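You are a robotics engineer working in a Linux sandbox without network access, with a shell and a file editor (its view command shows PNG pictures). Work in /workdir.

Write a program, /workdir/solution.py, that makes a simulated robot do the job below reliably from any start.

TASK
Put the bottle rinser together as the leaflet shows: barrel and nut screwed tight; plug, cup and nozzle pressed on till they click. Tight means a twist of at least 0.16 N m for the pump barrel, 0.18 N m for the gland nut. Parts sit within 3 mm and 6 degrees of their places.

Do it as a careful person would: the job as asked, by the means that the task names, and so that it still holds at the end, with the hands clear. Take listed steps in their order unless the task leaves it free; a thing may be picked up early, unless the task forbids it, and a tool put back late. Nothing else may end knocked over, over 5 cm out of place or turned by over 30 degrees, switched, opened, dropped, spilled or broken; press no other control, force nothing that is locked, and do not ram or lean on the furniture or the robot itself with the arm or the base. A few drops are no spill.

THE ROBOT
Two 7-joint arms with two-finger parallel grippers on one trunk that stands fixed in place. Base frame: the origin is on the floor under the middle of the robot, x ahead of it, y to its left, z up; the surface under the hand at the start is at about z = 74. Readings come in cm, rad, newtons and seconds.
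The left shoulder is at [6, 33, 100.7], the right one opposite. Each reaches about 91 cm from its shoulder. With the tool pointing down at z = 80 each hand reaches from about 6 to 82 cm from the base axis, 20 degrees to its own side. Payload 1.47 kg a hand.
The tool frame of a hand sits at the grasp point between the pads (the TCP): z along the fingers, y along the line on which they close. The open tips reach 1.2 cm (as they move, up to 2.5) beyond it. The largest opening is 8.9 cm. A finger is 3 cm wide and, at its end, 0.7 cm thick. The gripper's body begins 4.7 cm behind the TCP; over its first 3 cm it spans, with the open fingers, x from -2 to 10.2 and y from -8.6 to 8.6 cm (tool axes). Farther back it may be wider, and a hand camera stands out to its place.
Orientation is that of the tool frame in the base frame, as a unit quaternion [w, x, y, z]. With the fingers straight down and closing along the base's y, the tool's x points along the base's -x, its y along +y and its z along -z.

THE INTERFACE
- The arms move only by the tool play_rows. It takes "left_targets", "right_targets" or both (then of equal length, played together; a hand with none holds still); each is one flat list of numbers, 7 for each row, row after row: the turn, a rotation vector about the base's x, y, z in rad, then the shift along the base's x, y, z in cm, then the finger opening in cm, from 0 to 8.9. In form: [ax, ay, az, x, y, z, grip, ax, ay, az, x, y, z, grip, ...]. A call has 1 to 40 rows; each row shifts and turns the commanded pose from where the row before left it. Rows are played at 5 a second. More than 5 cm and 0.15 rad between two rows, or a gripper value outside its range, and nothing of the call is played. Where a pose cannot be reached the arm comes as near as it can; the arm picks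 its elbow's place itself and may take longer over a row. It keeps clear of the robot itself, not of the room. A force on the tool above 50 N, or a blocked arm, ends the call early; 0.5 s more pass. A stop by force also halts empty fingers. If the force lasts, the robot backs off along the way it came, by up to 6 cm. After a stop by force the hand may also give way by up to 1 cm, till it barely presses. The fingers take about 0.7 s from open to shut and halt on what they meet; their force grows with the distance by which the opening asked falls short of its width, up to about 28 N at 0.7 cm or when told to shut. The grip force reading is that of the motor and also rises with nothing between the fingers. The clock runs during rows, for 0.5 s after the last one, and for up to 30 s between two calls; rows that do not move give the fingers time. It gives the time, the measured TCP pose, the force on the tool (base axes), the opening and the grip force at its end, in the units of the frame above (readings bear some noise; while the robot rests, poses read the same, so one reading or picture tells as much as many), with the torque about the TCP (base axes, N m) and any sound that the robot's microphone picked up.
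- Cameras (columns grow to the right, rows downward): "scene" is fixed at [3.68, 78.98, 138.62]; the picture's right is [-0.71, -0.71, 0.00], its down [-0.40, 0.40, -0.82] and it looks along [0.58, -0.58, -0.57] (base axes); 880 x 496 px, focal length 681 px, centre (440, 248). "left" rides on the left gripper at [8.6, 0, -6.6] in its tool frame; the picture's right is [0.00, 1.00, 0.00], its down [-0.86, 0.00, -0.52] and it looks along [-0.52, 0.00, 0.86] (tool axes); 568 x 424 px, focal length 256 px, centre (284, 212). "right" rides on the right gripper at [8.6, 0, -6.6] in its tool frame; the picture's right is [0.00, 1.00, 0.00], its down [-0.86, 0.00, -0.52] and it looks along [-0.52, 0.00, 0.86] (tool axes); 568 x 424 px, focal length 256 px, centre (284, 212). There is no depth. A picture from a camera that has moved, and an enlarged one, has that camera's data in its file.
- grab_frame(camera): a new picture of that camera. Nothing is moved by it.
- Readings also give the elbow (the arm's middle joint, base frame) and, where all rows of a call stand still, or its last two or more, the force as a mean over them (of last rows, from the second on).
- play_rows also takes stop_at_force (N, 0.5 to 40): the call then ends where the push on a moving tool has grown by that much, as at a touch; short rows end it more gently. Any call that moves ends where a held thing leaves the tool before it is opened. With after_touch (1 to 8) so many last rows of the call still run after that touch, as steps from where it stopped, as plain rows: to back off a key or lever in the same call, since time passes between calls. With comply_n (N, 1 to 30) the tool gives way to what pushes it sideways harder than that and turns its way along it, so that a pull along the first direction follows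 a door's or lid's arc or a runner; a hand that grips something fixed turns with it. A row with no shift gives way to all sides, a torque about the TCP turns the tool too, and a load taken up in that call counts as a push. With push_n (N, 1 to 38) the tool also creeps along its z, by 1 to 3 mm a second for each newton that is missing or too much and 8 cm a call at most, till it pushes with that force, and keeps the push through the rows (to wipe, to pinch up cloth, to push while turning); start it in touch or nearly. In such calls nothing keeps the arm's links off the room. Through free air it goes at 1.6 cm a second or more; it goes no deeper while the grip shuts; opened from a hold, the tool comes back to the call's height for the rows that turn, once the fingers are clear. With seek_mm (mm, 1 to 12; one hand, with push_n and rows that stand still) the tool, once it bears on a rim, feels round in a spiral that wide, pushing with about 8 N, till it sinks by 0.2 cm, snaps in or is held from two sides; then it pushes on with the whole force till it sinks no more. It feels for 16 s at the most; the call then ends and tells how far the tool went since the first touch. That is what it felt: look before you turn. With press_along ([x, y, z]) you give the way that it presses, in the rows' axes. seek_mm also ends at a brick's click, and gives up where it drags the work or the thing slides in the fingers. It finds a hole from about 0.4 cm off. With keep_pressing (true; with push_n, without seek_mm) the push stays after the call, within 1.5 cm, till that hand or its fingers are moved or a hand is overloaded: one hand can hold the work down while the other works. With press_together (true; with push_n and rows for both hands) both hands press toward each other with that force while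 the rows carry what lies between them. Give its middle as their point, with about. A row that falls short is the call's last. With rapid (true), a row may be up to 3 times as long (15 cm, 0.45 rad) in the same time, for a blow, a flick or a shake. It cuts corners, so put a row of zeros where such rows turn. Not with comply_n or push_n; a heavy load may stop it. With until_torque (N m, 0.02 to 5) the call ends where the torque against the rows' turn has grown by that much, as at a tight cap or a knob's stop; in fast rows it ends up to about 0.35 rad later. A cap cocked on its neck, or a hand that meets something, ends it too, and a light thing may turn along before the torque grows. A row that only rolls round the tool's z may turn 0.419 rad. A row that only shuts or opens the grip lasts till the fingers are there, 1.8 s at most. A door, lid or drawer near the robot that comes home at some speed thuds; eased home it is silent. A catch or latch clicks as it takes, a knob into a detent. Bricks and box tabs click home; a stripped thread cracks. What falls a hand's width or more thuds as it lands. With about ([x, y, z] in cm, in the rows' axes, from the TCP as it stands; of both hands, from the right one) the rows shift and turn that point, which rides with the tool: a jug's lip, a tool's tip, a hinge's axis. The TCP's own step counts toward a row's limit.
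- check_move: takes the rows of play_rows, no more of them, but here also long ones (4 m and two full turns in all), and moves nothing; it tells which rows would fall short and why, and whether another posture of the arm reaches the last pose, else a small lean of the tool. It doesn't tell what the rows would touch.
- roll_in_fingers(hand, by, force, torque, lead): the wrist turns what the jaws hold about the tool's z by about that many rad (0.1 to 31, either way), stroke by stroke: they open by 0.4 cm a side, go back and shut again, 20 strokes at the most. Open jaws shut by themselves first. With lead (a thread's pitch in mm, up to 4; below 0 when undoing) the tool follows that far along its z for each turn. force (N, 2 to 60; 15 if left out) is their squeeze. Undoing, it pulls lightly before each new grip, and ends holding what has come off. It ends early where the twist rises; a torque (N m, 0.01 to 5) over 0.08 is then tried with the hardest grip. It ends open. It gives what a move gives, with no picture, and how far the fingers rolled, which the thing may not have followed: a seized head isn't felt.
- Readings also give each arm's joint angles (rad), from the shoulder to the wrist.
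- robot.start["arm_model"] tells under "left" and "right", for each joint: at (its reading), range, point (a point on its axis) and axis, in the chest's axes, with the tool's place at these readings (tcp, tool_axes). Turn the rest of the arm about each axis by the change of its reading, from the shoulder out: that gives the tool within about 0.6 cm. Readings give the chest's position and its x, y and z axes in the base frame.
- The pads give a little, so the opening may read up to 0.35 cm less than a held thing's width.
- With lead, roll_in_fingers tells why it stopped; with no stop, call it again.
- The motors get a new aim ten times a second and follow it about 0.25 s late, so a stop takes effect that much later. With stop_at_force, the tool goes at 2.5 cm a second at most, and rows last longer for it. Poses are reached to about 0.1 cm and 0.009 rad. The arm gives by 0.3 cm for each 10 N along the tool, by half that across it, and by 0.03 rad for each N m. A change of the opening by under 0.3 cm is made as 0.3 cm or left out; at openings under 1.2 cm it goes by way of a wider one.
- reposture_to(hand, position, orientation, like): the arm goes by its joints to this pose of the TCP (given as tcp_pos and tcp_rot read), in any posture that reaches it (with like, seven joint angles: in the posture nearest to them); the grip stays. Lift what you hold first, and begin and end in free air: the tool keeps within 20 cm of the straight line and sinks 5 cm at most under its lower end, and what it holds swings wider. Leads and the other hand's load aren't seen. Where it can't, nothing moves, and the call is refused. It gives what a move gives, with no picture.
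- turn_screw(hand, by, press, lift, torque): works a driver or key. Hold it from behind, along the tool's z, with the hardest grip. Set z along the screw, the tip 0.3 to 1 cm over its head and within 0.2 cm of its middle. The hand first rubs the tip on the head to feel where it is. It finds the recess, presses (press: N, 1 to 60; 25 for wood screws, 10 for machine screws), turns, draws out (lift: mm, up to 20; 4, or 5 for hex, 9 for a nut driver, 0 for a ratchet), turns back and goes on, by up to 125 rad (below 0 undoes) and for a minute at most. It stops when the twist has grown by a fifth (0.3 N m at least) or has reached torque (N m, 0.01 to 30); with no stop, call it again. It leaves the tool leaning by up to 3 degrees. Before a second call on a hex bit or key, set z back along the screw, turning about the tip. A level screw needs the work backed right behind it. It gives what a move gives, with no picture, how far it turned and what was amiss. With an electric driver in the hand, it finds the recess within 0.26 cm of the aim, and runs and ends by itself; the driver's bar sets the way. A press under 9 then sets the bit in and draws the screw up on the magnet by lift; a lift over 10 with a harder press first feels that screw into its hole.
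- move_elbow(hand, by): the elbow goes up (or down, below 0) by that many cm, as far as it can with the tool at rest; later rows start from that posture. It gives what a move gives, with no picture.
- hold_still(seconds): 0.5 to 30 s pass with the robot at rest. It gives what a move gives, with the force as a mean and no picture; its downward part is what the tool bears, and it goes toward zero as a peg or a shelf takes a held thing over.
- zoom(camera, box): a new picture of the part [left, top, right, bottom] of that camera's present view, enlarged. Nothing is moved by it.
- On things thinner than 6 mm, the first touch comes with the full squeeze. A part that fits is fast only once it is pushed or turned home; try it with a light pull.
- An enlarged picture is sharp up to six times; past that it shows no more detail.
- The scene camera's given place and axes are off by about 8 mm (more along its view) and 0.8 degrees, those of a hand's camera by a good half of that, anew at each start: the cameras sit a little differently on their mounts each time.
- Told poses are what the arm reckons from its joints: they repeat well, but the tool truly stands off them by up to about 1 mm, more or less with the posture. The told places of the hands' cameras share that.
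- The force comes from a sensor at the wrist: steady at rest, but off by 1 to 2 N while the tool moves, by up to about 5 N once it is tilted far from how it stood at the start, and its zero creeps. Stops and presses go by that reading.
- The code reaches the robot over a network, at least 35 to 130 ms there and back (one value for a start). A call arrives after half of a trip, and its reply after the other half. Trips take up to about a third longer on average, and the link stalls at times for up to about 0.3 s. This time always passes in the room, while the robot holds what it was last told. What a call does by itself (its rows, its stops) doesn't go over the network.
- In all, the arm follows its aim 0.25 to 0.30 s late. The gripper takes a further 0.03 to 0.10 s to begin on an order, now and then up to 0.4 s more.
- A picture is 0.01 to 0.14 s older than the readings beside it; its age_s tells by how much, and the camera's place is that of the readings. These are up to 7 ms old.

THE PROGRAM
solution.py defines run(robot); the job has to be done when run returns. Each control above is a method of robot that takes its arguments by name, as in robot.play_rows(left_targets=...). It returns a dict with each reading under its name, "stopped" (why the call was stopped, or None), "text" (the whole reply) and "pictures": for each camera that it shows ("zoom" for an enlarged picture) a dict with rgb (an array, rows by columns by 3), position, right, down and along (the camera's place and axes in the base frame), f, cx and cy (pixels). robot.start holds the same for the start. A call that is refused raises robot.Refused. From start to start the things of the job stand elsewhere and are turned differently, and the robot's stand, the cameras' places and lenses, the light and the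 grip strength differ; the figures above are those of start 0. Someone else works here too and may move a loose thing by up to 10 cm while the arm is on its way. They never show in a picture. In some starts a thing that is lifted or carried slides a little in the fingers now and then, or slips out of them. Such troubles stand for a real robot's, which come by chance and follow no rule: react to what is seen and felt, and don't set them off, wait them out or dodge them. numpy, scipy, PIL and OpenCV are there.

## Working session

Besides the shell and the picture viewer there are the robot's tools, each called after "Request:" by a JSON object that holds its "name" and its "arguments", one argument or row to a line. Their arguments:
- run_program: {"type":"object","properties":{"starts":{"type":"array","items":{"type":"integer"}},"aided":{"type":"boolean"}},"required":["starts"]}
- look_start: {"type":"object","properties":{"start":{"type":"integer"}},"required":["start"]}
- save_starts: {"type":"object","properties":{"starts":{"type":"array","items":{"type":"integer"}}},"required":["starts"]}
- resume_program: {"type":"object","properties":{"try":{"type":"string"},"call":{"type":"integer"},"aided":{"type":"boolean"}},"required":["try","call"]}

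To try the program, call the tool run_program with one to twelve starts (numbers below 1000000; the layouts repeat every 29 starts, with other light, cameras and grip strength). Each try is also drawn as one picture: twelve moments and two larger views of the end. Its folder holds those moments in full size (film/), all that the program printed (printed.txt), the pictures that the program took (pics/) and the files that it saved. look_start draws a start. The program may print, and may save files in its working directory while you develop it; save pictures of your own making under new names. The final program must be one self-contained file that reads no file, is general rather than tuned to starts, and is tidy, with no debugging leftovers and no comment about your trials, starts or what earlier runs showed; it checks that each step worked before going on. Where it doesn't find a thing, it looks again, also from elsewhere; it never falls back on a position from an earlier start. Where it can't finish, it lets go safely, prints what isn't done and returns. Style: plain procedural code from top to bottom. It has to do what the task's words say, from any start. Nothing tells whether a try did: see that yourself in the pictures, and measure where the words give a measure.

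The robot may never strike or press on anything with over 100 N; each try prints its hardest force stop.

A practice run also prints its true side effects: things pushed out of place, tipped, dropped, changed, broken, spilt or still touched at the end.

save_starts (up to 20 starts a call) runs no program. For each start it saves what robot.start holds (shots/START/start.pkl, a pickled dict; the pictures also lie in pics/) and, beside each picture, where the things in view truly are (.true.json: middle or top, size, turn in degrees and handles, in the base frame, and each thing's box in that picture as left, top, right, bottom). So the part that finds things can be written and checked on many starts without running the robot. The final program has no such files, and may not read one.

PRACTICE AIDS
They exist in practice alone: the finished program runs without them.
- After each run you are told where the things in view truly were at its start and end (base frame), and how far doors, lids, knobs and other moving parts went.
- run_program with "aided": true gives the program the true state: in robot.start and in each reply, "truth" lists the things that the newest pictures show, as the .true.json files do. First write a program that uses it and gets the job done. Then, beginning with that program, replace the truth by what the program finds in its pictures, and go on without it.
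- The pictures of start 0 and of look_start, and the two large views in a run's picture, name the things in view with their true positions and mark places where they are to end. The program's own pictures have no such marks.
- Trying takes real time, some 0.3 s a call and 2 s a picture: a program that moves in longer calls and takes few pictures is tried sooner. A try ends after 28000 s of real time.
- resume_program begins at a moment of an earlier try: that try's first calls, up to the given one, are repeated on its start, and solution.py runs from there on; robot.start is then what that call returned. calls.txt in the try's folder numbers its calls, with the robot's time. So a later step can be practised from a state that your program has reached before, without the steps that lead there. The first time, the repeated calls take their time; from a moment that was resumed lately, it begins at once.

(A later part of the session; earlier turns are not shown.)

```bash
cd /workdir && ls && wc -l src/*.py && cat mk.sh && cat dev/trace.py && cat dev/tools.py
```

```text
__pycache__
data
dev
lg.sh
mk.sh
pics
runs
shots
sl.sh
solution.py
src
start0
tmp
  182 src/a_head.py
  144 src/b_arm.py
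  239 src/c_fit.py
  335 src/d_find.py
  193 src/e_room.py
  231 src/f_look.py
  330 src/g_handle.py
  501 src/h_job.py
 2155 total
#!/bin/sh
cd /workdir
cat src/[a-h]_*.py "$@" > solution.py
python3 -m py_compile solution.py

# ======================== development tracer
import traceback as _tb
cv2.setNumThreads(1)
_N={'rinser bowl':'bowl','strainer ring':'strainer','seal ring':'seal','valve ball':'ball','guide bush':'bush','drip grid':'grid','drain plug':'plug','pump barrel':'barrel','gland nut':'nut','bottle cup':'cup','spray nozzle':'nozzle'}
TR={}; _SH=[]; _LAST=[]; _AG=[]
def _f(x,n=2): return '['+' '.join(f'{v:.{n}f}' for v in np.ravel(x))+']'
def _P(T): return 'None' if T is None else f'{_f(T[:3,3])} t{np.degrees(tilt_of(T)):.1f}'
def _err(n,T): return f' err{_f(middle_of(n,T)-TR[n]["centre"])} tt{TR[n]["tilt"]}' if n in TR and T is not None else ''
def shot(v,items,label):
    im=overlay(v,items); im=cv2.resize(im,(378,282),interpolation=cv2.INTER_AREA); cv2.putText(im,f'{rig.ncall} {label}',(4,16),0,0.5,(255,255,0),1,cv2.LINE_AA)
    _os.makedirs('dbg',exist_ok=True); _Im.fromarray(im).save(f'dbg/{rig.ncall:04d}_{len(_SH)%10}_{label.replace(" ","_")}.jpg',quality=85); _SH.append(0)
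def _wrap(name):
    def deco(w):
        f=globals()[name]; globals()[name]=lambda *a,**k:w(f,*a,**k)
    return deco
@_wrap('call')
def _(f,control,**a):
    rig.ncall=getattr(rig,'ncall',0)+1; r=f(control,**a)
    if isinstance(r.get('truth'),list):
        for t in r['truth']: TR[_N.get(t['name'],t['name'])]=t
    h=a.get('hand') or ('left' if 'left_targets' in a else 'right' if 'right_targets' in a else None)
    ex=[l for l in r['text'].split('\n') if l.startswith(('heard','stopped')) or 'short' in l]
    if h and (ex or control=='reposture_to'): log('      ',control,h,{k:v for k,v in a.items() if k in('push_n','stop_at_force','until_torque')},_f(r[h+'_tcp_pos']),' | '.join(ex).replace('; the commanded pose is now the measured one','').replace('the force on the tool changed by as much as was asked','touch')[:200])
    return r
@_wrap('zoom_on')
def _(f,*a): v=f(*a); _LAST.append(v); del _LAST[:-6]; return v
@_wrap('agreement')
def _(f,*a): s=f(*a); _AG.append((s,a)); del _AG[:-60]; return s
@_wrap('travel')
def _(f,hand,goal,*a):
    f(hand,goal,*a); j=posture_for(hand,goal); d=joints_of(hand)-j; e=difference(tool_pose(hand),goal)
    if abs(d[[4,6]]).max()>0.7 or np.linalg.norm(e[3:])>0.4 or np.linalg.norm(e[:3])>0.03: log('      posture',hand,_f(joints_of(hand),1),'planned',_f(j,1),'off',_f(e))
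@_wrap('calibrate')
def _(f,hand,bowl,count):
    m=rig.mount[hand]
    try: b=f(hand,bowl,count)
    finally: log('  calib',hand,_f(difference(rig.mount[hand],m)*np.repeat([57.3,1],3)),'agree',_f([s for s,_ in _AG[-count:]]))
    log('    bowl',_P(b)+_err('bowl',b)); return b
@_wrap('find_parts')
def _(f,views):
    t=_tm.process_time(); f(views); log(f'  parts {_tm.process_time()-t:.0f}s',' '.join(f'{n}{_f(middle_of(n,p)[:2],0)}'+(f'!{np.linalg.norm(middle_of(n,p)-TR[n]["centre"]):.1f}' if n in TR and np.linalg.norm(middle_of(n,p)-TR[n]["centre"])>1 else '') for n,p in rig.loose.items()),'missing',[n for n in COLOURS if n not in rig.loose and n not in rig.fitted])
    _pk.dump([{**vars(v),'blurred':{}} for v in views],open(f'survey{rig.surveys}.pkl','wb')) if rig.surveys>1 else None
_LOC=[]
@_wrap('locate')
def _(f,n,vs): r=f(n,vs); _LOC[:]=[r,vs]; return r
@_wrap('look_closely')
def _(f,n,g):
    vs=f(n,g); p=rig.loose[n] if vs else None
    log('  look',n,_P(p)+_err(n,p),'scores',_f([s for s,_ in _LOC[0][:3]]))
    for v in _LOC[1]: shot(v,[(n,p)] if vs else [],'look '+n)
    if not vs: _pk.dump([{**vars(v),'blurred':{}} for v in _LOC[1]],open(f'miss{rig.ncall}.pkl','wb'))
    return vs
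@_wrap('take')
def _(f,n,hand,held,tool,views):
    log('  take',n,hand,f'pitch {pitch_of(held):.2f} lean {np.degrees(np.arccos(-tool[2,2].clip(-1,1))):.0f} roll {np.degrees(tool[2,1]):.0f} clear {clearance(tool,openings_for(n)[0],obstacles(n)):.2f}',_f(held[:3,3])); f(n,hand,held,tool,views)
@_wrap('see_held')
def _(f,hand):
    n,h0=rig.held[hand]; _AG.clear()
    try: f(hand)
    finally:
        h=rig.held[hand][1]
        if _AG: s,a=max(_AG,key=lambda x:x[0]); shot(a[2],[(n,a[1])],'held '+n)
        log('    held',n,'gap',opening_of(hand),rig.reading[hand+'_finger_force'],'moved',_f(middle_of(n,h)-middle_of(n,h0)),f'{np.degrees(pitch_of(h)-pitch_of(h0)):.1f}deg agree',_f([s for s,_ in _AG]))
@_wrap('put_down')
def _(f,hand,place): n=rig.held[hand][0]; f(hand,place); log('  put down',n,_P(rig.loose[n]),f'low {lowest_of(n,rig.loose[n]):.2f}')
@_wrap('hover')
def _(f,hand,n):
    b=rig.bowl; _AG.clear(); f(hand,n); log('    hover',n,'bowl moved',_f((rig.bowl-b)[:2,3]),f'{_AG[-1][0]:.2f}' if _AG else '')
@_wrap('see_guide')
def _(f,hand,n):
    _AG.clear(); m=f(hand,n); rig._mid=m
    if _AG: s,a=max(_AG,key=lambda x:x[0]); shot(a[2],[(a[0],a[1],a[3])],'guide '+n); log('    guide',n,_f((m-over_seat(n,0))[:2]),_f([s for s,_ in _AG]))
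    return m
@_wrap('enter')
def _(f,h,n,aside): r=f(h,n,aside); log('  enter',n,aside,r,_P(shifted(held_pose(h),-rig._mid)),'F',_f(rig.reading[h+'_mean force'],1)); return r
@_wrap('shift_seal')
def _(f,p): log('  shift seal',_P(p)); f(p); log('  shifted seal',_P(rig.loose['seal']))
@_wrap('note_fall')
def _(f,h): n=rig.held[h][0]; p=held_pose(h); f(h); log('  fell',n,_P(p),'fitted' if n in rig.fitted else 'loose')
@_wrap('align')
def _(f,hand,goal,point,*a):
    c=rig.ncall; f(hand,goal,point,*a); e=np.linalg.norm((carry(tool_pose(hand),point)-carry(goal,point))[:2])
    if rig.ncall-c>10 or e>0.06: log('      align',(rig.ncall-c)//2,f'{e:.3f}')
@_wrap('inspect')
def _(f,n,g):
    p=f(n,g); ag=_AG[-2*len(g):]; k=int(np.argmax([ag[2*i][0]+ag[2*i+1][0] for i in range(len(g))]))
    for s,a in ag[2*k:2*k+2]: shot(a[2],[(n,a[1],a[3])],'check '+n)
    log('  inspect',n,_P(p and None if False else (None if p is None else shifted(p,-(rig.drain if n=='plug' else 0*UP)))),_f([s for s,_ in ag[2*k:2*k+2]]),'true',_f(np.array(TR[n]['centre'])-TR['bowl']['centre']+[0,0,3-height_of(n)/2],1) if n in TR and 'bowl' in TR else ''); return p
@_wrap('see_screwed')
def _(f,hand,n):
    try: f(hand,n)
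    finally:
        s,a=max(_AG[-3:],key=lambda x:x[0]); log('    screwed',n,_f(rig.fitted.get(n,0)),f't{np.degrees(tilt_of(a[1])):.1f} {s:.2f}',_f(rig.bowl[:2,3])); shot(a[2],[(a[0],a[1],a[3])],'screw '+n)
_TW=[]; _TZ=[]
@_wrap('twist_on')
def _(f,*a): t=f(*a); _TW.append(t); _TZ.append(tool_pose(a[0])[2,3]); return t
@_wrap('tighten')
def _(f,*a): _TW.clear(); _TZ.clear(); t=f(*a); log('  tighten',f'{t:.2f}',_f(np.array(_TW)-_TW[0]),'z',_f(np.array(_TZ)-_TZ[0],1)); return t
@_wrap('press')
def _(f,h,n): z=tool_pose(h)[2,3]; r=f(h,n); log('  press',r,f'{tool_pose(h)[2,3]-z:.2f}'); return r
@_wrap('shows_in_bore')
def _(f,v,n): r=f(v,n); shot(v,[],'bore '+n); _pk.dump(({**vars(v),'blurred':{}},rig.bowl),open(f'bore_{n}_{rig.ncall}.pkl','wb')); log('  bore',n,r); return r
@_wrap('find_drain')
def _(f,views): f(views); log('  drain',_f(rig.drain),f'{np.linalg.norm(rig.drain):.2f}',_f([s for s,_ in _AG[-2:]]))
def print(*a): log('!!',*a); __builtins__['print'](*a) if isinstance(__builtins__,dict) else __builtins__.print(*a)
_SKIP=('robot','reading','ncall')
@_wrap('persist')
def _(f,step,*a):
    log('==',step.__name__,*a,f'cpu {_tm.process_time():.0f}')
    if a and step is not park: _pk.dump({k:(v.astype(np.float16) if k=='ground' and False else v) for k,v in vars(rig).items() if k not in('robot',) and k!='reading'}|{'reading':{k:v for k,v in rig.reading.items() if k!='pictures'}},__import__('gzip').open(f'ck_{a[0]}.pkl','wb',1))
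    return f(step,*a)
_run=run
def run(robot):
    try:
        if globals().get('RESUME'):
            d,n=RESUME; vars(rig).update(_pk.load(__import__('gzip').open(f'/workdir/runs/{d}/ck_{n}.pkl'))); rig.robot=robot
            steps=list(STEPS)[[s for s,_ in STEPS].index(n):]
            for s,fn in steps:
                if not persist(fn,s) or s==globals().get('UNTIL'): break
        else: _run(robot)
    except Exception: log('CRASH',_tb.format_exc()); raise
    log('END',f'cpu {_tm.process_time():.0f}')

# ======================== development helpers
import pickle as _pk, time as _tm, os as _os, re as _re
from PIL import Image as _Im
np.set_printoptions(precision=3,suppress=True,linewidth=200)
_LOG=[]
def log(*a):
    t=rig.reading.get('time',0) if hasattr(rig,'reading') else 0
    with open('log.txt','a') as f: f.write(' '.join(map(str,(f'[{t:.0f}s #{getattr(rig,"ncall",0)}]',*a)))+'\n')
def overlay(view,items,name=None):
    im=view.rgb.copy()
    for it in items:
        P,_=edges_in(view,*it)
        for u in project(view,P): cv2.circle(im,(int(u[0]*16),int(u[1]*16)),10,(0,255,255),-1,cv2.LINE_AA,4)
    if name: _Im.fromarray(im).save(name+'.jpg',quality=90)
    return im
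def keep(view,name):
    d=dict(vars(view)); d['blurred']={}; _pk.dump(d,open(name+'.pkl','wb'))
def loadview(f): return SimpleNamespace(**_pk.load(open(f,'rb')))
def brief(r,h):
    ex=[l for l in r['text'].split('\n') if not l.startswith(('chest','left_','right_','time','left joints','right joints'))]
    return f"{h} p{np.array(r[h+'_tcp_pos'])} F{r.get(h+'_mean force',r[h+'_contact_force'])} M{r[h+'_torque']} gap {r[h+'_finger_gap']} {r[h+'_finger_force']} "+' | '.join(ex)
def sheet(ims,path,cols=3,scale=1):
    ims=[cv2.resize(i,(int(568*scale),int(424*scale)),interpolation=cv2.INTER_AREA) for i in ims]
    while len(ims)%cols: ims.append(np.zeros_like(ims[0]))
    _Im.fromarray(np.vstack([np.hstack(ims[j:j+cols]) for j in range(0,len(ims),cols)])).save(path)
```

```bash
cd /workdir && cat src/a_*.py src/b_*.py
```

```text
"""Puts the bottle rinser together in the order of its leaflet.

Lengths are in cm, angles in rad, forces in N. A pose is a 4 x 4 matrix; a part's pose has its
origin in the middle of its foot and its z along its axis.
"""
import heapq
from functools import cache
from itertools import chain, islice, permutations
from types import SimpleNamespace

import cv2
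import numpy as np
from scipy.spatial.transform import Rotation

HANDS = ("left", "right")
SIDE = {"left": 1, "right": -1}
UP = np.array([0.0, 0.0, 1.0])
OPEN = 8.9
TABLE = 74.0
CAMERA_AXES = Rotation.from_euler("zy", [90, -31.146], degrees=True).as_matrix()

# Sections of the parts as (radius, height), running counter-clockwise round the material.
SECTIONS = {
    "bowl": [(0, 0), (.5, 0), (.5, .3), (7.3, .3), (7.78, .8), (8.68, 5.7), (8.98, 5.7), (8.98, 6), (8.38, 6),
             (7.45, 1.0), (7.2, .8), (2.2, .8), (2.2, 1.22), (2.07, 1.35), (1.09, 1.35),
             (1.09, 3.15), (1.03, 3.2), (0, 2.8)],
    "drain": [(.6, 0), (1, 0), (1, .8), (.7, .8), (.6, .7)],
    "strainer": [(2.305, 0), (2.695, 0), (2.695, 2.4), (2.305, 2.4)],
    "plug": [(0, 0), (.48, 0), (.565, .1), (.565, .7), (.898, .7), (.898, 2.29), (.82, 2.37),
             (0, 2.37)],
    "seal": [(1.193, 0), (1.798, 0), (1.798, .45), (1.745, .5), (1.193, .5)],
    "barrel": [(1.16, 0), (1.71, 0), (1.71, 2.3), (1.71, 6.22), (1.42, 6.22), (1.42, 7.5),
               (1.27, 7.5), (1.16, 7.39)],
    "ball": [(.7 * np.sin(a), .7 - .7 * np.cos(a)) for a in np.linspace(0, np.pi, 7)],
    "spring": [(.9, 0), (1.075, 0), (1.075, 4.5), (.9, 4.5)],
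    "plunger": [(0, 0), (1.11, 0), (1.11, .87), (.598, .87), (.598, 4.7), (.445, 4.7),
                (.445, 9.38), (.32, 9.48), (0, 9.48)],
    "bush": [(.665, 0), (1.112, 0), (1.112, .6), (1.456, .6), (1.456, .81), (1.405, .86),
             (.905, .86), (.905, 2.13), (.855, 2.18), (.665, 2.18)],
    "nut": [(1.5, 0), (2.103, 0), (2.103, 1.53), (2.05, 1.58), (.975, 1.58), (.975, 1.2),
            (1.5, 1.2)],
    "grid": [(7.56, 0), (8.2, 0), (8.2, .6), (8.96, .6), (8.96, .93), (7.56, .93)],
    "hub": [(2.34, .6), (2.75, .6), (2.75, 2.38), (2.34, 2.38)],
    "cup": [(.49, 0), (.955, 0), (.955, 1.2), (2.703, 2.41), (2.703, 3.62), (2.446, 3.62),
            (2.446, 2.58), (.49, 1.41)],
    "nozzle": [(0, 0), (.853, 0), (.853, 1.77), (.4, 2.6), (.149, 2.6), (0, 2.6)],
}
SECTIONS = {name: np.array(s + s[:1], float).round(4) for name, s in SECTIONS.items()}

COLOURS = {"bowl": "red", "cup": "red", "seal": "orange", "plunger": "yellow", "bush": "green",
           "strainer": "blue", "nut": "blue", "plug": "black", "nozzle": "black", "grid": "white",
           "barrel": "white", "spring": "steel", "ball": "steel"}
BOARDS = {"pump board": (28, 25), "grid board": (29, 22)}
# The boards' pegs and rings as (x, y, radius, height, radius of the hole).
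PEGS = {"pump board": [(10, 8.5, 1, 1.15, 0), (10, 0, 1.61, .85, 1.2), (10, -8.5, .4, 1.4, 0),
                       (0, 8.5, .3, .5, 0), (-10, 8.5, 1.03, .5, .63), (-10, 0, 1, .1, .6),
                       (-10, -8.5, .66, 1.4, 0)],
        "grid board": [(-10.85, -5, .93, .7, 0)]}
LEAFLET = np.array([(13.4, -21, 26.5), (0, -21, 0), (0, 21, 0), (13.4, 21, 26.5)])

rig = SimpleNamespace()
inverse = np.linalg.inv


class Trouble(Exception):
    """A step did not work out."""


class Lost(Trouble):
    """A part is gone, so trying again is of no use."""


def things(but=None):
    """The parts whose places are known, as (name, pose)."""
    fitted = [(name, shifted(rig.bowl, shift)) for name, shift in rig.fitted.items()]
    return [(name, pose) for name, pose in [*rig.loose.items(), *fitted] if name != but]


# ---------------------------------------------------------------- geometry

def unit(vectors):
    return vectors / np.maximum(np.linalg.norm(vectors, axis=-1, keepdims=True), 1e-9)


def turn(vector):
    return cv2.Rodrigues(np.array(vector, float))[0]


def turn_vector(axes):
    return Rotation.from_matrix(axes).as_rotvec()


def frame(position=(0, 0, 0), axes=np.eye(3)):
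    pose = np.eye(4)
    pose[:3, :3], pose[:3, 3] = axes, position
    return pose


def carry(pose, points):
    """Points given in the pose's frame, in the frame that the pose is given in."""
    return np.asarray(points, float) @ pose[:3, :3].T + pose[:3, 3]


def shifted(pose, shift):
    return frame(pose[:3, 3] + shift, pose[:3, :3])


def heading(azimuth):
    return np.array([np.cos(azimuth), np.sin(azimuth), 0.0])


def tipped(axis):
    """The shortest turn that takes the vertical to this axis."""
    hinge = np.cross(UP, axis) + [1e-8, 0, 0]
    return turn(hinge / np.linalg.norm(hinge) * np.arccos(np.clip(axis[2], -1, 1)))


def tilt_of(pose):
    return np.arccos(np.clip(pose[2, 2], -1, 1))


@cache
def height_of(name):
    return SECTIONS["hub" if name == "grid" else name][:, 1].max()


def radius_of(name):
    return SECTIONS[name][:, 0].max()


@cache
def size_of(name):
    """The radius of a ball round the part."""
    return np.hypot(radius_of(name), height_of(name) / 2)


@cache
def surface_of(name, spacing):
    """Points all over the part, in its own frame."""
    section, rings = SECTIONS[name], []
    if name == "grid":
        section = np.r_[section[:-1], [(2.75, 0.93)], SECTIONS["hub"][2:]]
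    for start, end in zip(section, section[1:]):
        count = int(np.linalg.norm(end - start) / spacing) + 1
        for radius, height in np.linspace(start, end, count, endpoint=False):
            angles = np.linspace(0, 2 * np.pi, int(6.3 * radius / spacing) + 1, endpoint=False)
            rings.append(np.c_[radius * np.cos(angles), radius * np.sin(angles), 0 * angles + height])
    return np.concatenate(rings)


def rim_of(board):
    return np.array([(1, 1, 0), (-1, 1, 0), (-1, -1, 0), (1, -1, 0), (1, 1, 0)]) * [*BOARDS[board], 0] / 2


def middle_of(name, pose):
    return carry(pose, UP * height_of(name) / 2)


def lowest_of(name, pose):
    radii, heights = SECTIONS[name].T
    return pose[2, 3] + (heights * pose[2, 2] - radii * np.sin(tilt_of(pose))).min()


def pointing_down(position, yaw, pitch=0.0):
    """A tool pose with the fingers down; at yaw 0 the camera is on the robot's side."""
    return frame(position, turn(UP * yaw) @ turn([0, np.pi + pitch, 0]))


def tip_reach(opening):
    """How far the finger tips stand beyond the TCP; they swing on a parallel linkage."""
    return np.sqrt(5.5 ** 2 - (opening / 2 - 0.9) ** 2) - 3.0


def finger_boxes(opening):
    """Both fingers' pads, backs and links as (low corner, high corner) in the tool frame."""
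    side, tip = opening / 2, tip_reach(opening)
    one = np.array([[(-1.5, side, tip - 3.9), (1.5, side + 0.7, tip)],
                    [(-0.9, side + 0.7, tip - 3.9), (0.9, side + 1.25, tip - 0.6)],
                    [(-1.6, side, -4.7), (1.6, side + 1.6, tip - 3.7)],
                    [(-1.6, side, -8.0), (1.6, 5.6 + 0.34 * opening, min(tip - 5.6, -3.6))]])
    return np.concatenate([one, np.sort(one * [1, -1, 1], axis=1)])


# ---------------------------------------------------------------- arms

def call(control, **arguments):
    reply = getattr(rig.robot, control)(**arguments)
    rig.reading.update(reply)
    rig.clicks += "snap" in reply["text"]
    return reply


def tool_pose(hand):
    w, x, y, z = rig.reading[hand + "_tcp_rot"]
    return frame(rig.reading[hand + "_tcp_pos"], Rotation.from_quat([x, y, z, w]).as_matrix())


def opening_of(hand):
    return rig.reading[hand + "_finger_gap"]


def joints_of(hand):
    return np.array(rig.reading[hand + "_joint angles"])


def shoulder_of(hand):
    return carry(rig.chest, rig.arms[hand]["point"][0])


def arm_pose(hand, joints):
    """The tool's pose, and a point on and the direction of each joint's axis."""
    arm = rig.arms[hand]
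    axes, origin = rig.chest[:3, :3], rig.chest[:3, 3]
    points, directions = [], []
    for point, axis, change in zip(arm["point"], arm["axis"], joints - arm["at"]):
        points.append(origin + axes @ point)
        directions.append(axes @ axis)
        axes = axes @ turn(axis * change)
        origin = points[-1] - axes @ point
    tool = frame(origin + axes @ arm["tcp"], axes @ arm["tool_axes"].T)
    return tool, np.array(points), np.array(directions)


def flange_of(hand, tool):
    """The way from the shoulder to the wrist."""
    return tool[:3, 3] - 24.7 * tool[:3, 2] - shoulder_of(hand)


def within_reach(hand, tool):
    return np.linalg.norm(flange_of(hand, tool)) < 73


def posture_for(hand, goal):
    """Joint angles with the elbow up that reach the goal with room to spare, or None."""
    arm = rig.arms[hand]
    sense = np.sign(arm["axis"][0][2])
    flange = flange_of(hand, goal)
    if not within_reach(hand, goal):
        return None
    joints = np.array([sense * np.arctan2(flange[1], flange[0]), 0.4, 0, 1.6, 0, 1.1, 0])
    axes = arm_pose(hand, joints)[0][:3, :3]
    joints[6] = sense * np.arctan2(goal[:3, 0] @ axes[:, 1], goal[:3, 0] @ axes[:, 0])
    for _ in range(30):
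        tool, points, directions = arm_pose(hand, joints)
        error = np.r_[goal[:3, 3] - tool[:3, 3], 20 * turn_vector(goal[:3, :3] @ tool[:3, :3].T)]
        if np.abs(error).max() < 0.02:
            break
        slopes = np.r_[np.cross(directions, tool[:3, 3] - points).T, 20 * directions.T]
        eased = slopes * [1, 1, 0.02, 1, 0.2, 1, 1]
        step = eased.T @ np.linalg.solve(slopes @ eased.T + 0.1 * np.eye(6), error)
        joints += step * min(1, 0.4 / max(np.abs(step).max(), 1e-9))
    else:
        return None
    joints[6] = (joints[6] + np.pi) % (2 * np.pi) - np.pi
    spare = np.minimum(joints - arm["range"][:, 0], arm["range"][:, 1] - joints)
    if spare.min() < 0.15 or joints[3] < 0.7 or abs(joints[4]) > 1.9:
        return None
    return joints


def difference(pose, other):
    """The turn and the shift that take the other pose to this one."""
    return np.r_[turn_vector(pose[:3, :3] @ other[:3, :3].T), pose[:3, 3] - other[:3, 3]]


def after_row(pose, row):
    return frame(pose[:3, 3] + row[3:6], turn(row[:3]) @ pose[:3, :3])


def rows_through(hand, poses, step):
    rows, last = [], rig.aim[hand]
    for pose in poses:
        change = difference(pose, last)
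        count = max(np.linalg.norm(change[3:]) / step, np.linalg.norm(change[:3]) / 0.14, 1)
        count = int(np.ceil(count))
        rows += [np.r_[change / count, rig.grip[hand]]] * count
        last = pose
    return rows


def reset_aim(hand):
    rig.aim[hand], rig.aim_weight[hand] = tool_pose(hand), 0.5


def play(hand, rows, **options):
    """Plays rows of one hand and keeps track of the pose that the arm aims at."""
    for first in range(0, len(rows), 40):
        batch = rows[first:first + 40]
        reply = call("play_rows", **{hand + "_targets": np.ravel(batch).tolist()}, **options)
        for row in batch:
            rig.aim[hand] = after_row(rig.aim[hand], row)
        off = np.linalg.norm(difference(tool_pose(hand), rig.aim[hand]) * np.repeat([15, 1], 3))
        if reply["stopped"] or "push_n" in options or off > 0.7:
            reset_aim(hand)
        if reply["stopped"]:
            break
    return reply


def move(hand, goal, step=3.5, **options):
    return play(hand, rows_through(hand, [goal], step), **options)


def rest(hand, seconds=0.5):
    """Lets the arm settle; gives the force on the tool. The readings refine the arm's aim."""
    force = np.array(call("hold_still", seconds=seconds)[hand + "_mean force"])
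    rig.aim_weight[hand] = min(rig.aim_weight[hand] + 1, 4)
    off = difference(tool_pose(hand), rig.aim[hand])
    rig.aim[hand] = after_row(rig.aim[hand], off / rig.aim_weight[hand])
    return force


def still_rows(hand, count):
    return [np.r_[np.zeros(6), rig.grip[hand]]] * count


def set_grip(hand, opening):
    rig.grip[hand] = float(np.clip(opening, 0, OPEN))
    return play(hand, still_rows(hand, 2))


def reposture(hand, goal, joints):
    x, y, z, w = Rotation.from_matrix(goal[:3, :3]).as_quat().tolist()
    call("reposture_to", hand=hand, position=goal[:3, 3].tolist(), orientation=[w, x, y, z],
         like=joints.tolist())
    reset_aim(hand)
```

```bash
cd /workdir && cat src/c_*.py
```

```text
# ---------------------------------------------------------------- pictures

def camera_pose(picture):
    left, _, right = np.linalg.svd(np.array([picture[k] for k in ("right", "down", "along")]).T)
    return frame(picture["position"], left @ right)


def view_of(hand, picture):
    """A hand camera's picture with its calibrated camera and the tool's pose."""
    tool = frame(rig.reading[hand + "_tcp_pos"], camera_pose(picture)[:3, :3] @ CAMERA_AXES.T)
    return SimpleNamespace(hand=hand, rgb=picture["rgb"], f=picture["f"], blurred={}, tool=tool,
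                           centre=np.array([picture["cx"], picture["cy"]]) - 0.5,
                           camera=tool @ rig.mount[hand], opening=opening_of(hand))


def project(view, points):
    local = carry(inverse(view.camera), points)
    return view.centre + view.f * local[..., :2] / np.maximum(local[..., 2:], 0.1)


def zoom_on(hand, middle, radius):
    """An enlarged picture that shows a ball of this radius round the middle."""
    size, f = rig.picture_size[hand], rig.focal[hand]
    local = carry(inverse(tool_pose(hand) @ rig.mount[hand]), middle)
    depth = max(local[2], 1.0)
    half = size * np.clip(f * radius * np.linalg.norm(local) / depth ** 2 / size[1], 1 / 12, 0.5)
    centre = np.clip(size / 2 + f * local[:2] / depth, half, size - half)
    box = np.clip(np.r_[centre - half, centre + half], 0, np.r_[size, size])
    return view_of(hand, call("zoom", camera=hand, box=box.tolist())["pictures"]["zoom"])


def blurred(view, sigma):
    level = int(np.clip(round(2 * np.log2(sigma / 0.7)), 0, 8))
    if level not in view.blurred:
        view.blurred[level] = cv2.GaussianBlur(view.rgb, (0, 0), 0.7 * 2 ** (level / 2))
    return view.blurred[level]


def log_colours(view, sigma, dark=4):
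    return np.log(cv2.GaussianBlur(view.rgb.astype(np.float32), (0, 0), max(sigma, 0.7)) + dark)


def sample(image, pixels):
    return cv2.remap(image, pixels.astype(np.float32), None, cv2.INTER_LINEAR,
                     borderMode=cv2.BORDER_REPLICATE)


# ---------------------------------------------------------------- fitting a part to its edges

ON_TABLE = (1, 1, 1e-4, 1e-4, 1e-4, 0.05)
SETTLED = (0.5, 0.5, 0.002, 0.001, 0.001, 0.2)
UPRIGHT = (1, 1, 1, 1e-4, 1e-4, 1e-4)
FREE = (0.5, 0.5, 0.5, 0.2, 0.2, 0.2)


def behind_section(section, points, eye):
    """Which points a body of revolution hides from the eye, all in the body's frame."""
    ray = eye - points
    rise = np.where(np.abs(ray[:, 2:]) < 1e-3, 1e-3, ray[:, 2:])
    (radius, height), (widen, climb) = section[:-1].T, np.diff(section, axis=0).T
    first, further = (height - points[:, 2:]) / rise, climb / rise
    x, y = points[:, :1] + first * ray[:, :1], points[:, 1:2] + first * ray[:, 1:2]
    dx, dy = further * ray[:, :1], further * ray[:, 1:2]
    a = dx * dx + dy * dy - widen * widen
    a = np.where(np.abs(a) < 1e-12, 1e-12, a)
    b = x * dx + y * dy - radius * widen
    square = b * b - a * (x * x + y * y - radius * radius)
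    hidden = np.zeros(a.shape, bool)
    for sign in (-1, 1):
        share = (-b + sign * np.sqrt(np.maximum(square, 0))) / a
        along = first + share * further
        hidden |= (square > 0) & (share >= 0) & (share <= 1) & (along > 1e-4) & (along < 1)
    return hidden.any(axis=1)


def behind_parts(parts, points, eye):
    hidden, rays = np.zeros(len(points), bool), unit(points - eye)
    for name, pose in parts:
        middle = middle_of(name, pose) - eye
        near = ~hidden & (middle @ middle - (rays @ middle) ** 2 < size_of(name) ** 2)
        if near.any():
            to_part = inverse(pose)
            hidden[near] = behind_section(SECTIONS[name], carry(to_part, points[near]), carry(to_part, eye))
    return hidden


def behind_fingers(view, points, margin=0.05):
    to_tool = inverse(view.tool)
    eye = carry(to_tool, view.camera[:3, 3])
    ray = (carry(to_tool, points) - eye + 1e-9)[:, None, None]
    ends = (finger_boxes(view.opening) + [[-margin], [margin]] - eye) / ray
    enter, leave = ends.min(axis=2).max(axis=2), ends.max(axis=2).min(axis=2)
    return ((enter < leave) & (enter > 0) & (enter < 1)).any(axis=1)


def section_edges(section, eye):
    """Points and directions of a body's creases and outline that the eye sees, in its frame."""
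    steps = np.diff(section, axis=0)
    normals = unit(np.c_[steps[:, 1], -steps[:, 0]])
    found = []
    for index, ((radius, height), (widen, climb)) in enumerate(zip(section, steps)):
        if radius > 0:
            angles = np.linspace(0, 2 * np.pi, int(np.clip(40 * radius, 24, 120)), endpoint=False)
            normal = unit(normals[index] + normals[index - 1] + 1e-6)
            found.append(np.c_[angles, np.tile([radius, height, *normal, 0, 1, 0],
                                               (len(angles), 1))])
        if climb > 0.2:
            cosine = (radius + widen * (eye[2] - height) / climb) / (np.hypot(*eye[:2]) + 1e-6)
            shares = np.linspace(0.1, 0.9, int(np.clip(7 * np.hypot(widen, climb), 2, 30)))
            for sign in (-1, 1) if abs(cosine) < 1 else ():
                angle = np.arctan2(eye[1], eye[0]) + sign * np.arccos(cosine)
                found.append(np.c_[np.full(len(shares), angle),
                                   section[index] + shares[:, None] * steps[index],
                                   np.tile([*normals[index], widen, 0, climb], (len(shares), 1))])
    angles, radii, heights, outward, upward, *direction = np.concatenate(found).T[:, :, None]
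    out = np.c_[np.cos(angles), np.sin(angles), 0 * angles]
    points = radii * out + heights * UP
    directions = direction[0] * out + direction[1] * np.cross(UP, out) + direction[2] * UP
    seen = ~behind_section(section, points + 0.006 * (outward * out + upward * UP), eye)
    return points[seen], unit(directions[seen])


def line_edges(corners):
    points = np.linspace(corners[:-1], corners[1:], 60, axis=1)
    return points.reshape(-1, 3), np.repeat(unit(np.diff(corners, axis=0)), 60, axis=0)


def part_edges(name, eye):
    """The edges of a part that the eye sees, in the part's frame."""
    if name == "leaflet":
        return line_edges(LEAFLET)
    if name in BOARDS:
        points, directions = line_edges(rim_of(name))
        facing = (np.cross(directions, UP) * (eye - points)).sum(axis=1) > 0
        return np.r_[points, points[facing] - UP], np.r_[directions, directions[facing]]
    if name == "ball":
        angles = np.linspace(0, 2 * np.pi, 60, endpoint=False)
        ring = np.array([heading(a) for a in angles]) @ tipped(unit(eye - 0.7 * UP)).T
        return 0.7 * (UP + ring), np.cross(unit(eye), ring)
    points, directions = section_edges(SECTIONS[name], eye)
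    if name == "grid":
        more = section_edges(SECTIONS["hub"], eye)
        seen = ~behind_section(SECTIONS["hub"], points, eye) & (points[:, 2] > 0.5)
        return np.r_[points[seen], more[0]], np.r_[directions[seen], more[1]]
    return points, directions


def edges_in(view, name, pose, others=()):
    """The part's edges in the base frame, less those that are hidden or outside the picture."""
    eye = view.camera[:3, 3]
    points, directions = part_edges(name, carry(inverse(pose), eye))
    points, directions = carry(pose, points), directions @ pose[:3, :3].T
    pixels = project(view, points)
    seen = ((pixels > 3) & (pixels < np.array(view.rgb.shape[1::-1]) - 4)).all(axis=1)
    seen &= ~behind_fingers(view, points)
    seen[seen] = ~behind_parts(others, points[seen], eye)
    return points[seen], directions[seen]


def match_edges(view, points, directions, reach):
    """Looks across each model edge for an edge of the picture, about this far.

    Gives the way across the edge in space, how far the picture's edge lies that way, and its
    strength from 0 to 1.
    """
    if not len(points):
        return np.zeros((0, 3)), np.zeros(0), np.zeros(0)
    pixels = project(view, points)
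    along = unit(project(view, points + 0.01 * directions) - pixels)
    across = np.c_[-along[:, 1], along[:, 0]]
    depth = (points - view.camera[:3, 3]) @ view.camera[:3, 2]
    slope = np.c_[across * view.f, -(across * (pixels - view.centre)).sum(axis=1)]
    slope = slope @ view.camera[:3, :3].T / depth[:, None]
    scale = np.linalg.norm(slope, axis=1)
    step = max(reach * np.median(scale) / 7, 0.5)
    offsets = np.arange(-9, 10) * step
    line = pixels[:, None] + across[:, None] * offsets[:, None]
    colours = np.mean([sample(blurred(view, 0.9 * step), line + along[:, None] * aside)
                       for aside in np.array([-1.5, 0, 1.5]) * max(step, 1.5)], axis=0)
    change = np.linalg.norm(colours[:, 2:] - colours[:, :-2], axis=2)
    before, here, after = change[:, :-2], change[:, 1:-1], change[:, 2:]
    where = offsets[2:-2] + step * (after - before) / np.maximum(4 * here - 2 * (after + before), 1e-6)
    strength = here ** 2 / (here ** 2 + 8 ** 2) * (here >= before) * (here >= after)
    best = (strength * here ** 0.3 * np.exp(-0.5 * (where / (3.5 * step)) ** 2)).argmax(axis=1)
    pick = np.arange(len(best)), best
    return slope / scale[:, None], np.where(strength[pick] > 0, where[pick], 0) / scale, strength[pick]


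def robust_step(slopes, misses, strengths, reach, slack, so_far):
    """The change of the unknowns that best removes the misses, with outliers weighed down."""
    change = np.zeros(len(slack))
    for tolerance in reach * np.array([1, 0.5, 0.33, 0.33]):
        weights = strengths / (1 + ((misses - slopes @ change) / tolerance) ** 2) ** 2 / (2 * reach) ** 2
        change = np.linalg.solve(slopes.T @ (slopes * weights[:, None]) + np.diag(slack ** -2.0),
                                 slopes.T @ (weights * misses) - so_far / slack ** 2)
    return change


def motion_slopes(points, ways, basis):
    """How far points go along their ways as they shift along and turn about the basis's axes."""
    return np.c_[ways @ basis[:3, :3], np.cross(points - basis[:3, 3], ways) @ basis[:3, :3]]


def nudge(change):
    return frame(change[:3], turn(change[3:]))


def fit(name, pose, views, reaches, slack, basis=None, others=()):
    """Moves a part's pose onto its edges in the views, looking less and less far.

    The slack says how freely it shifts along and turns about the axes of the basis.
    """
    if basis is None:
        basis = frame(middle_of(name, pose) if name in SECTIONS else pose[:3, 3])
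    start, total = pose, np.zeros(6)
    for reach in np.repeat(reaches, 2):
        slopes, misses, strengths = [], [], []
        for view in views:
            points, directions = edges_in(view, name, pose, others)
            ways, miss, strength = match_edges(view, points, directions, reach)
            slopes.append(motion_slopes(points, ways, basis @ frame(total[:3])))
            misses.append(miss)
            strengths.append(strength)
        total += robust_step(np.concatenate(slopes), np.concatenate(misses),
                             np.concatenate(strengths), reach, np.array(slack, float), total)
        pose = basis @ nudge(total) @ inverse(basis) @ start
    return pose


def agreement(name, pose, view, others=()):
    """The share of the part's visible edges that lie on an edge of the picture."""
    points, directions = edges_in(view, name, pose, others)
    if len(points) < 20:
        return 0.0
    tolerance = max(0.03, 1.2 * np.linalg.norm(pose[:3, 3] - view.camera[:3, 3]) / view.f)
    _, misses, strengths = match_edges(view, points, directions, 1.5 * tolerance)
    return float(np.mean(strengths * np.exp(-0.5 * (misses / tolerance) ** 2)))
```

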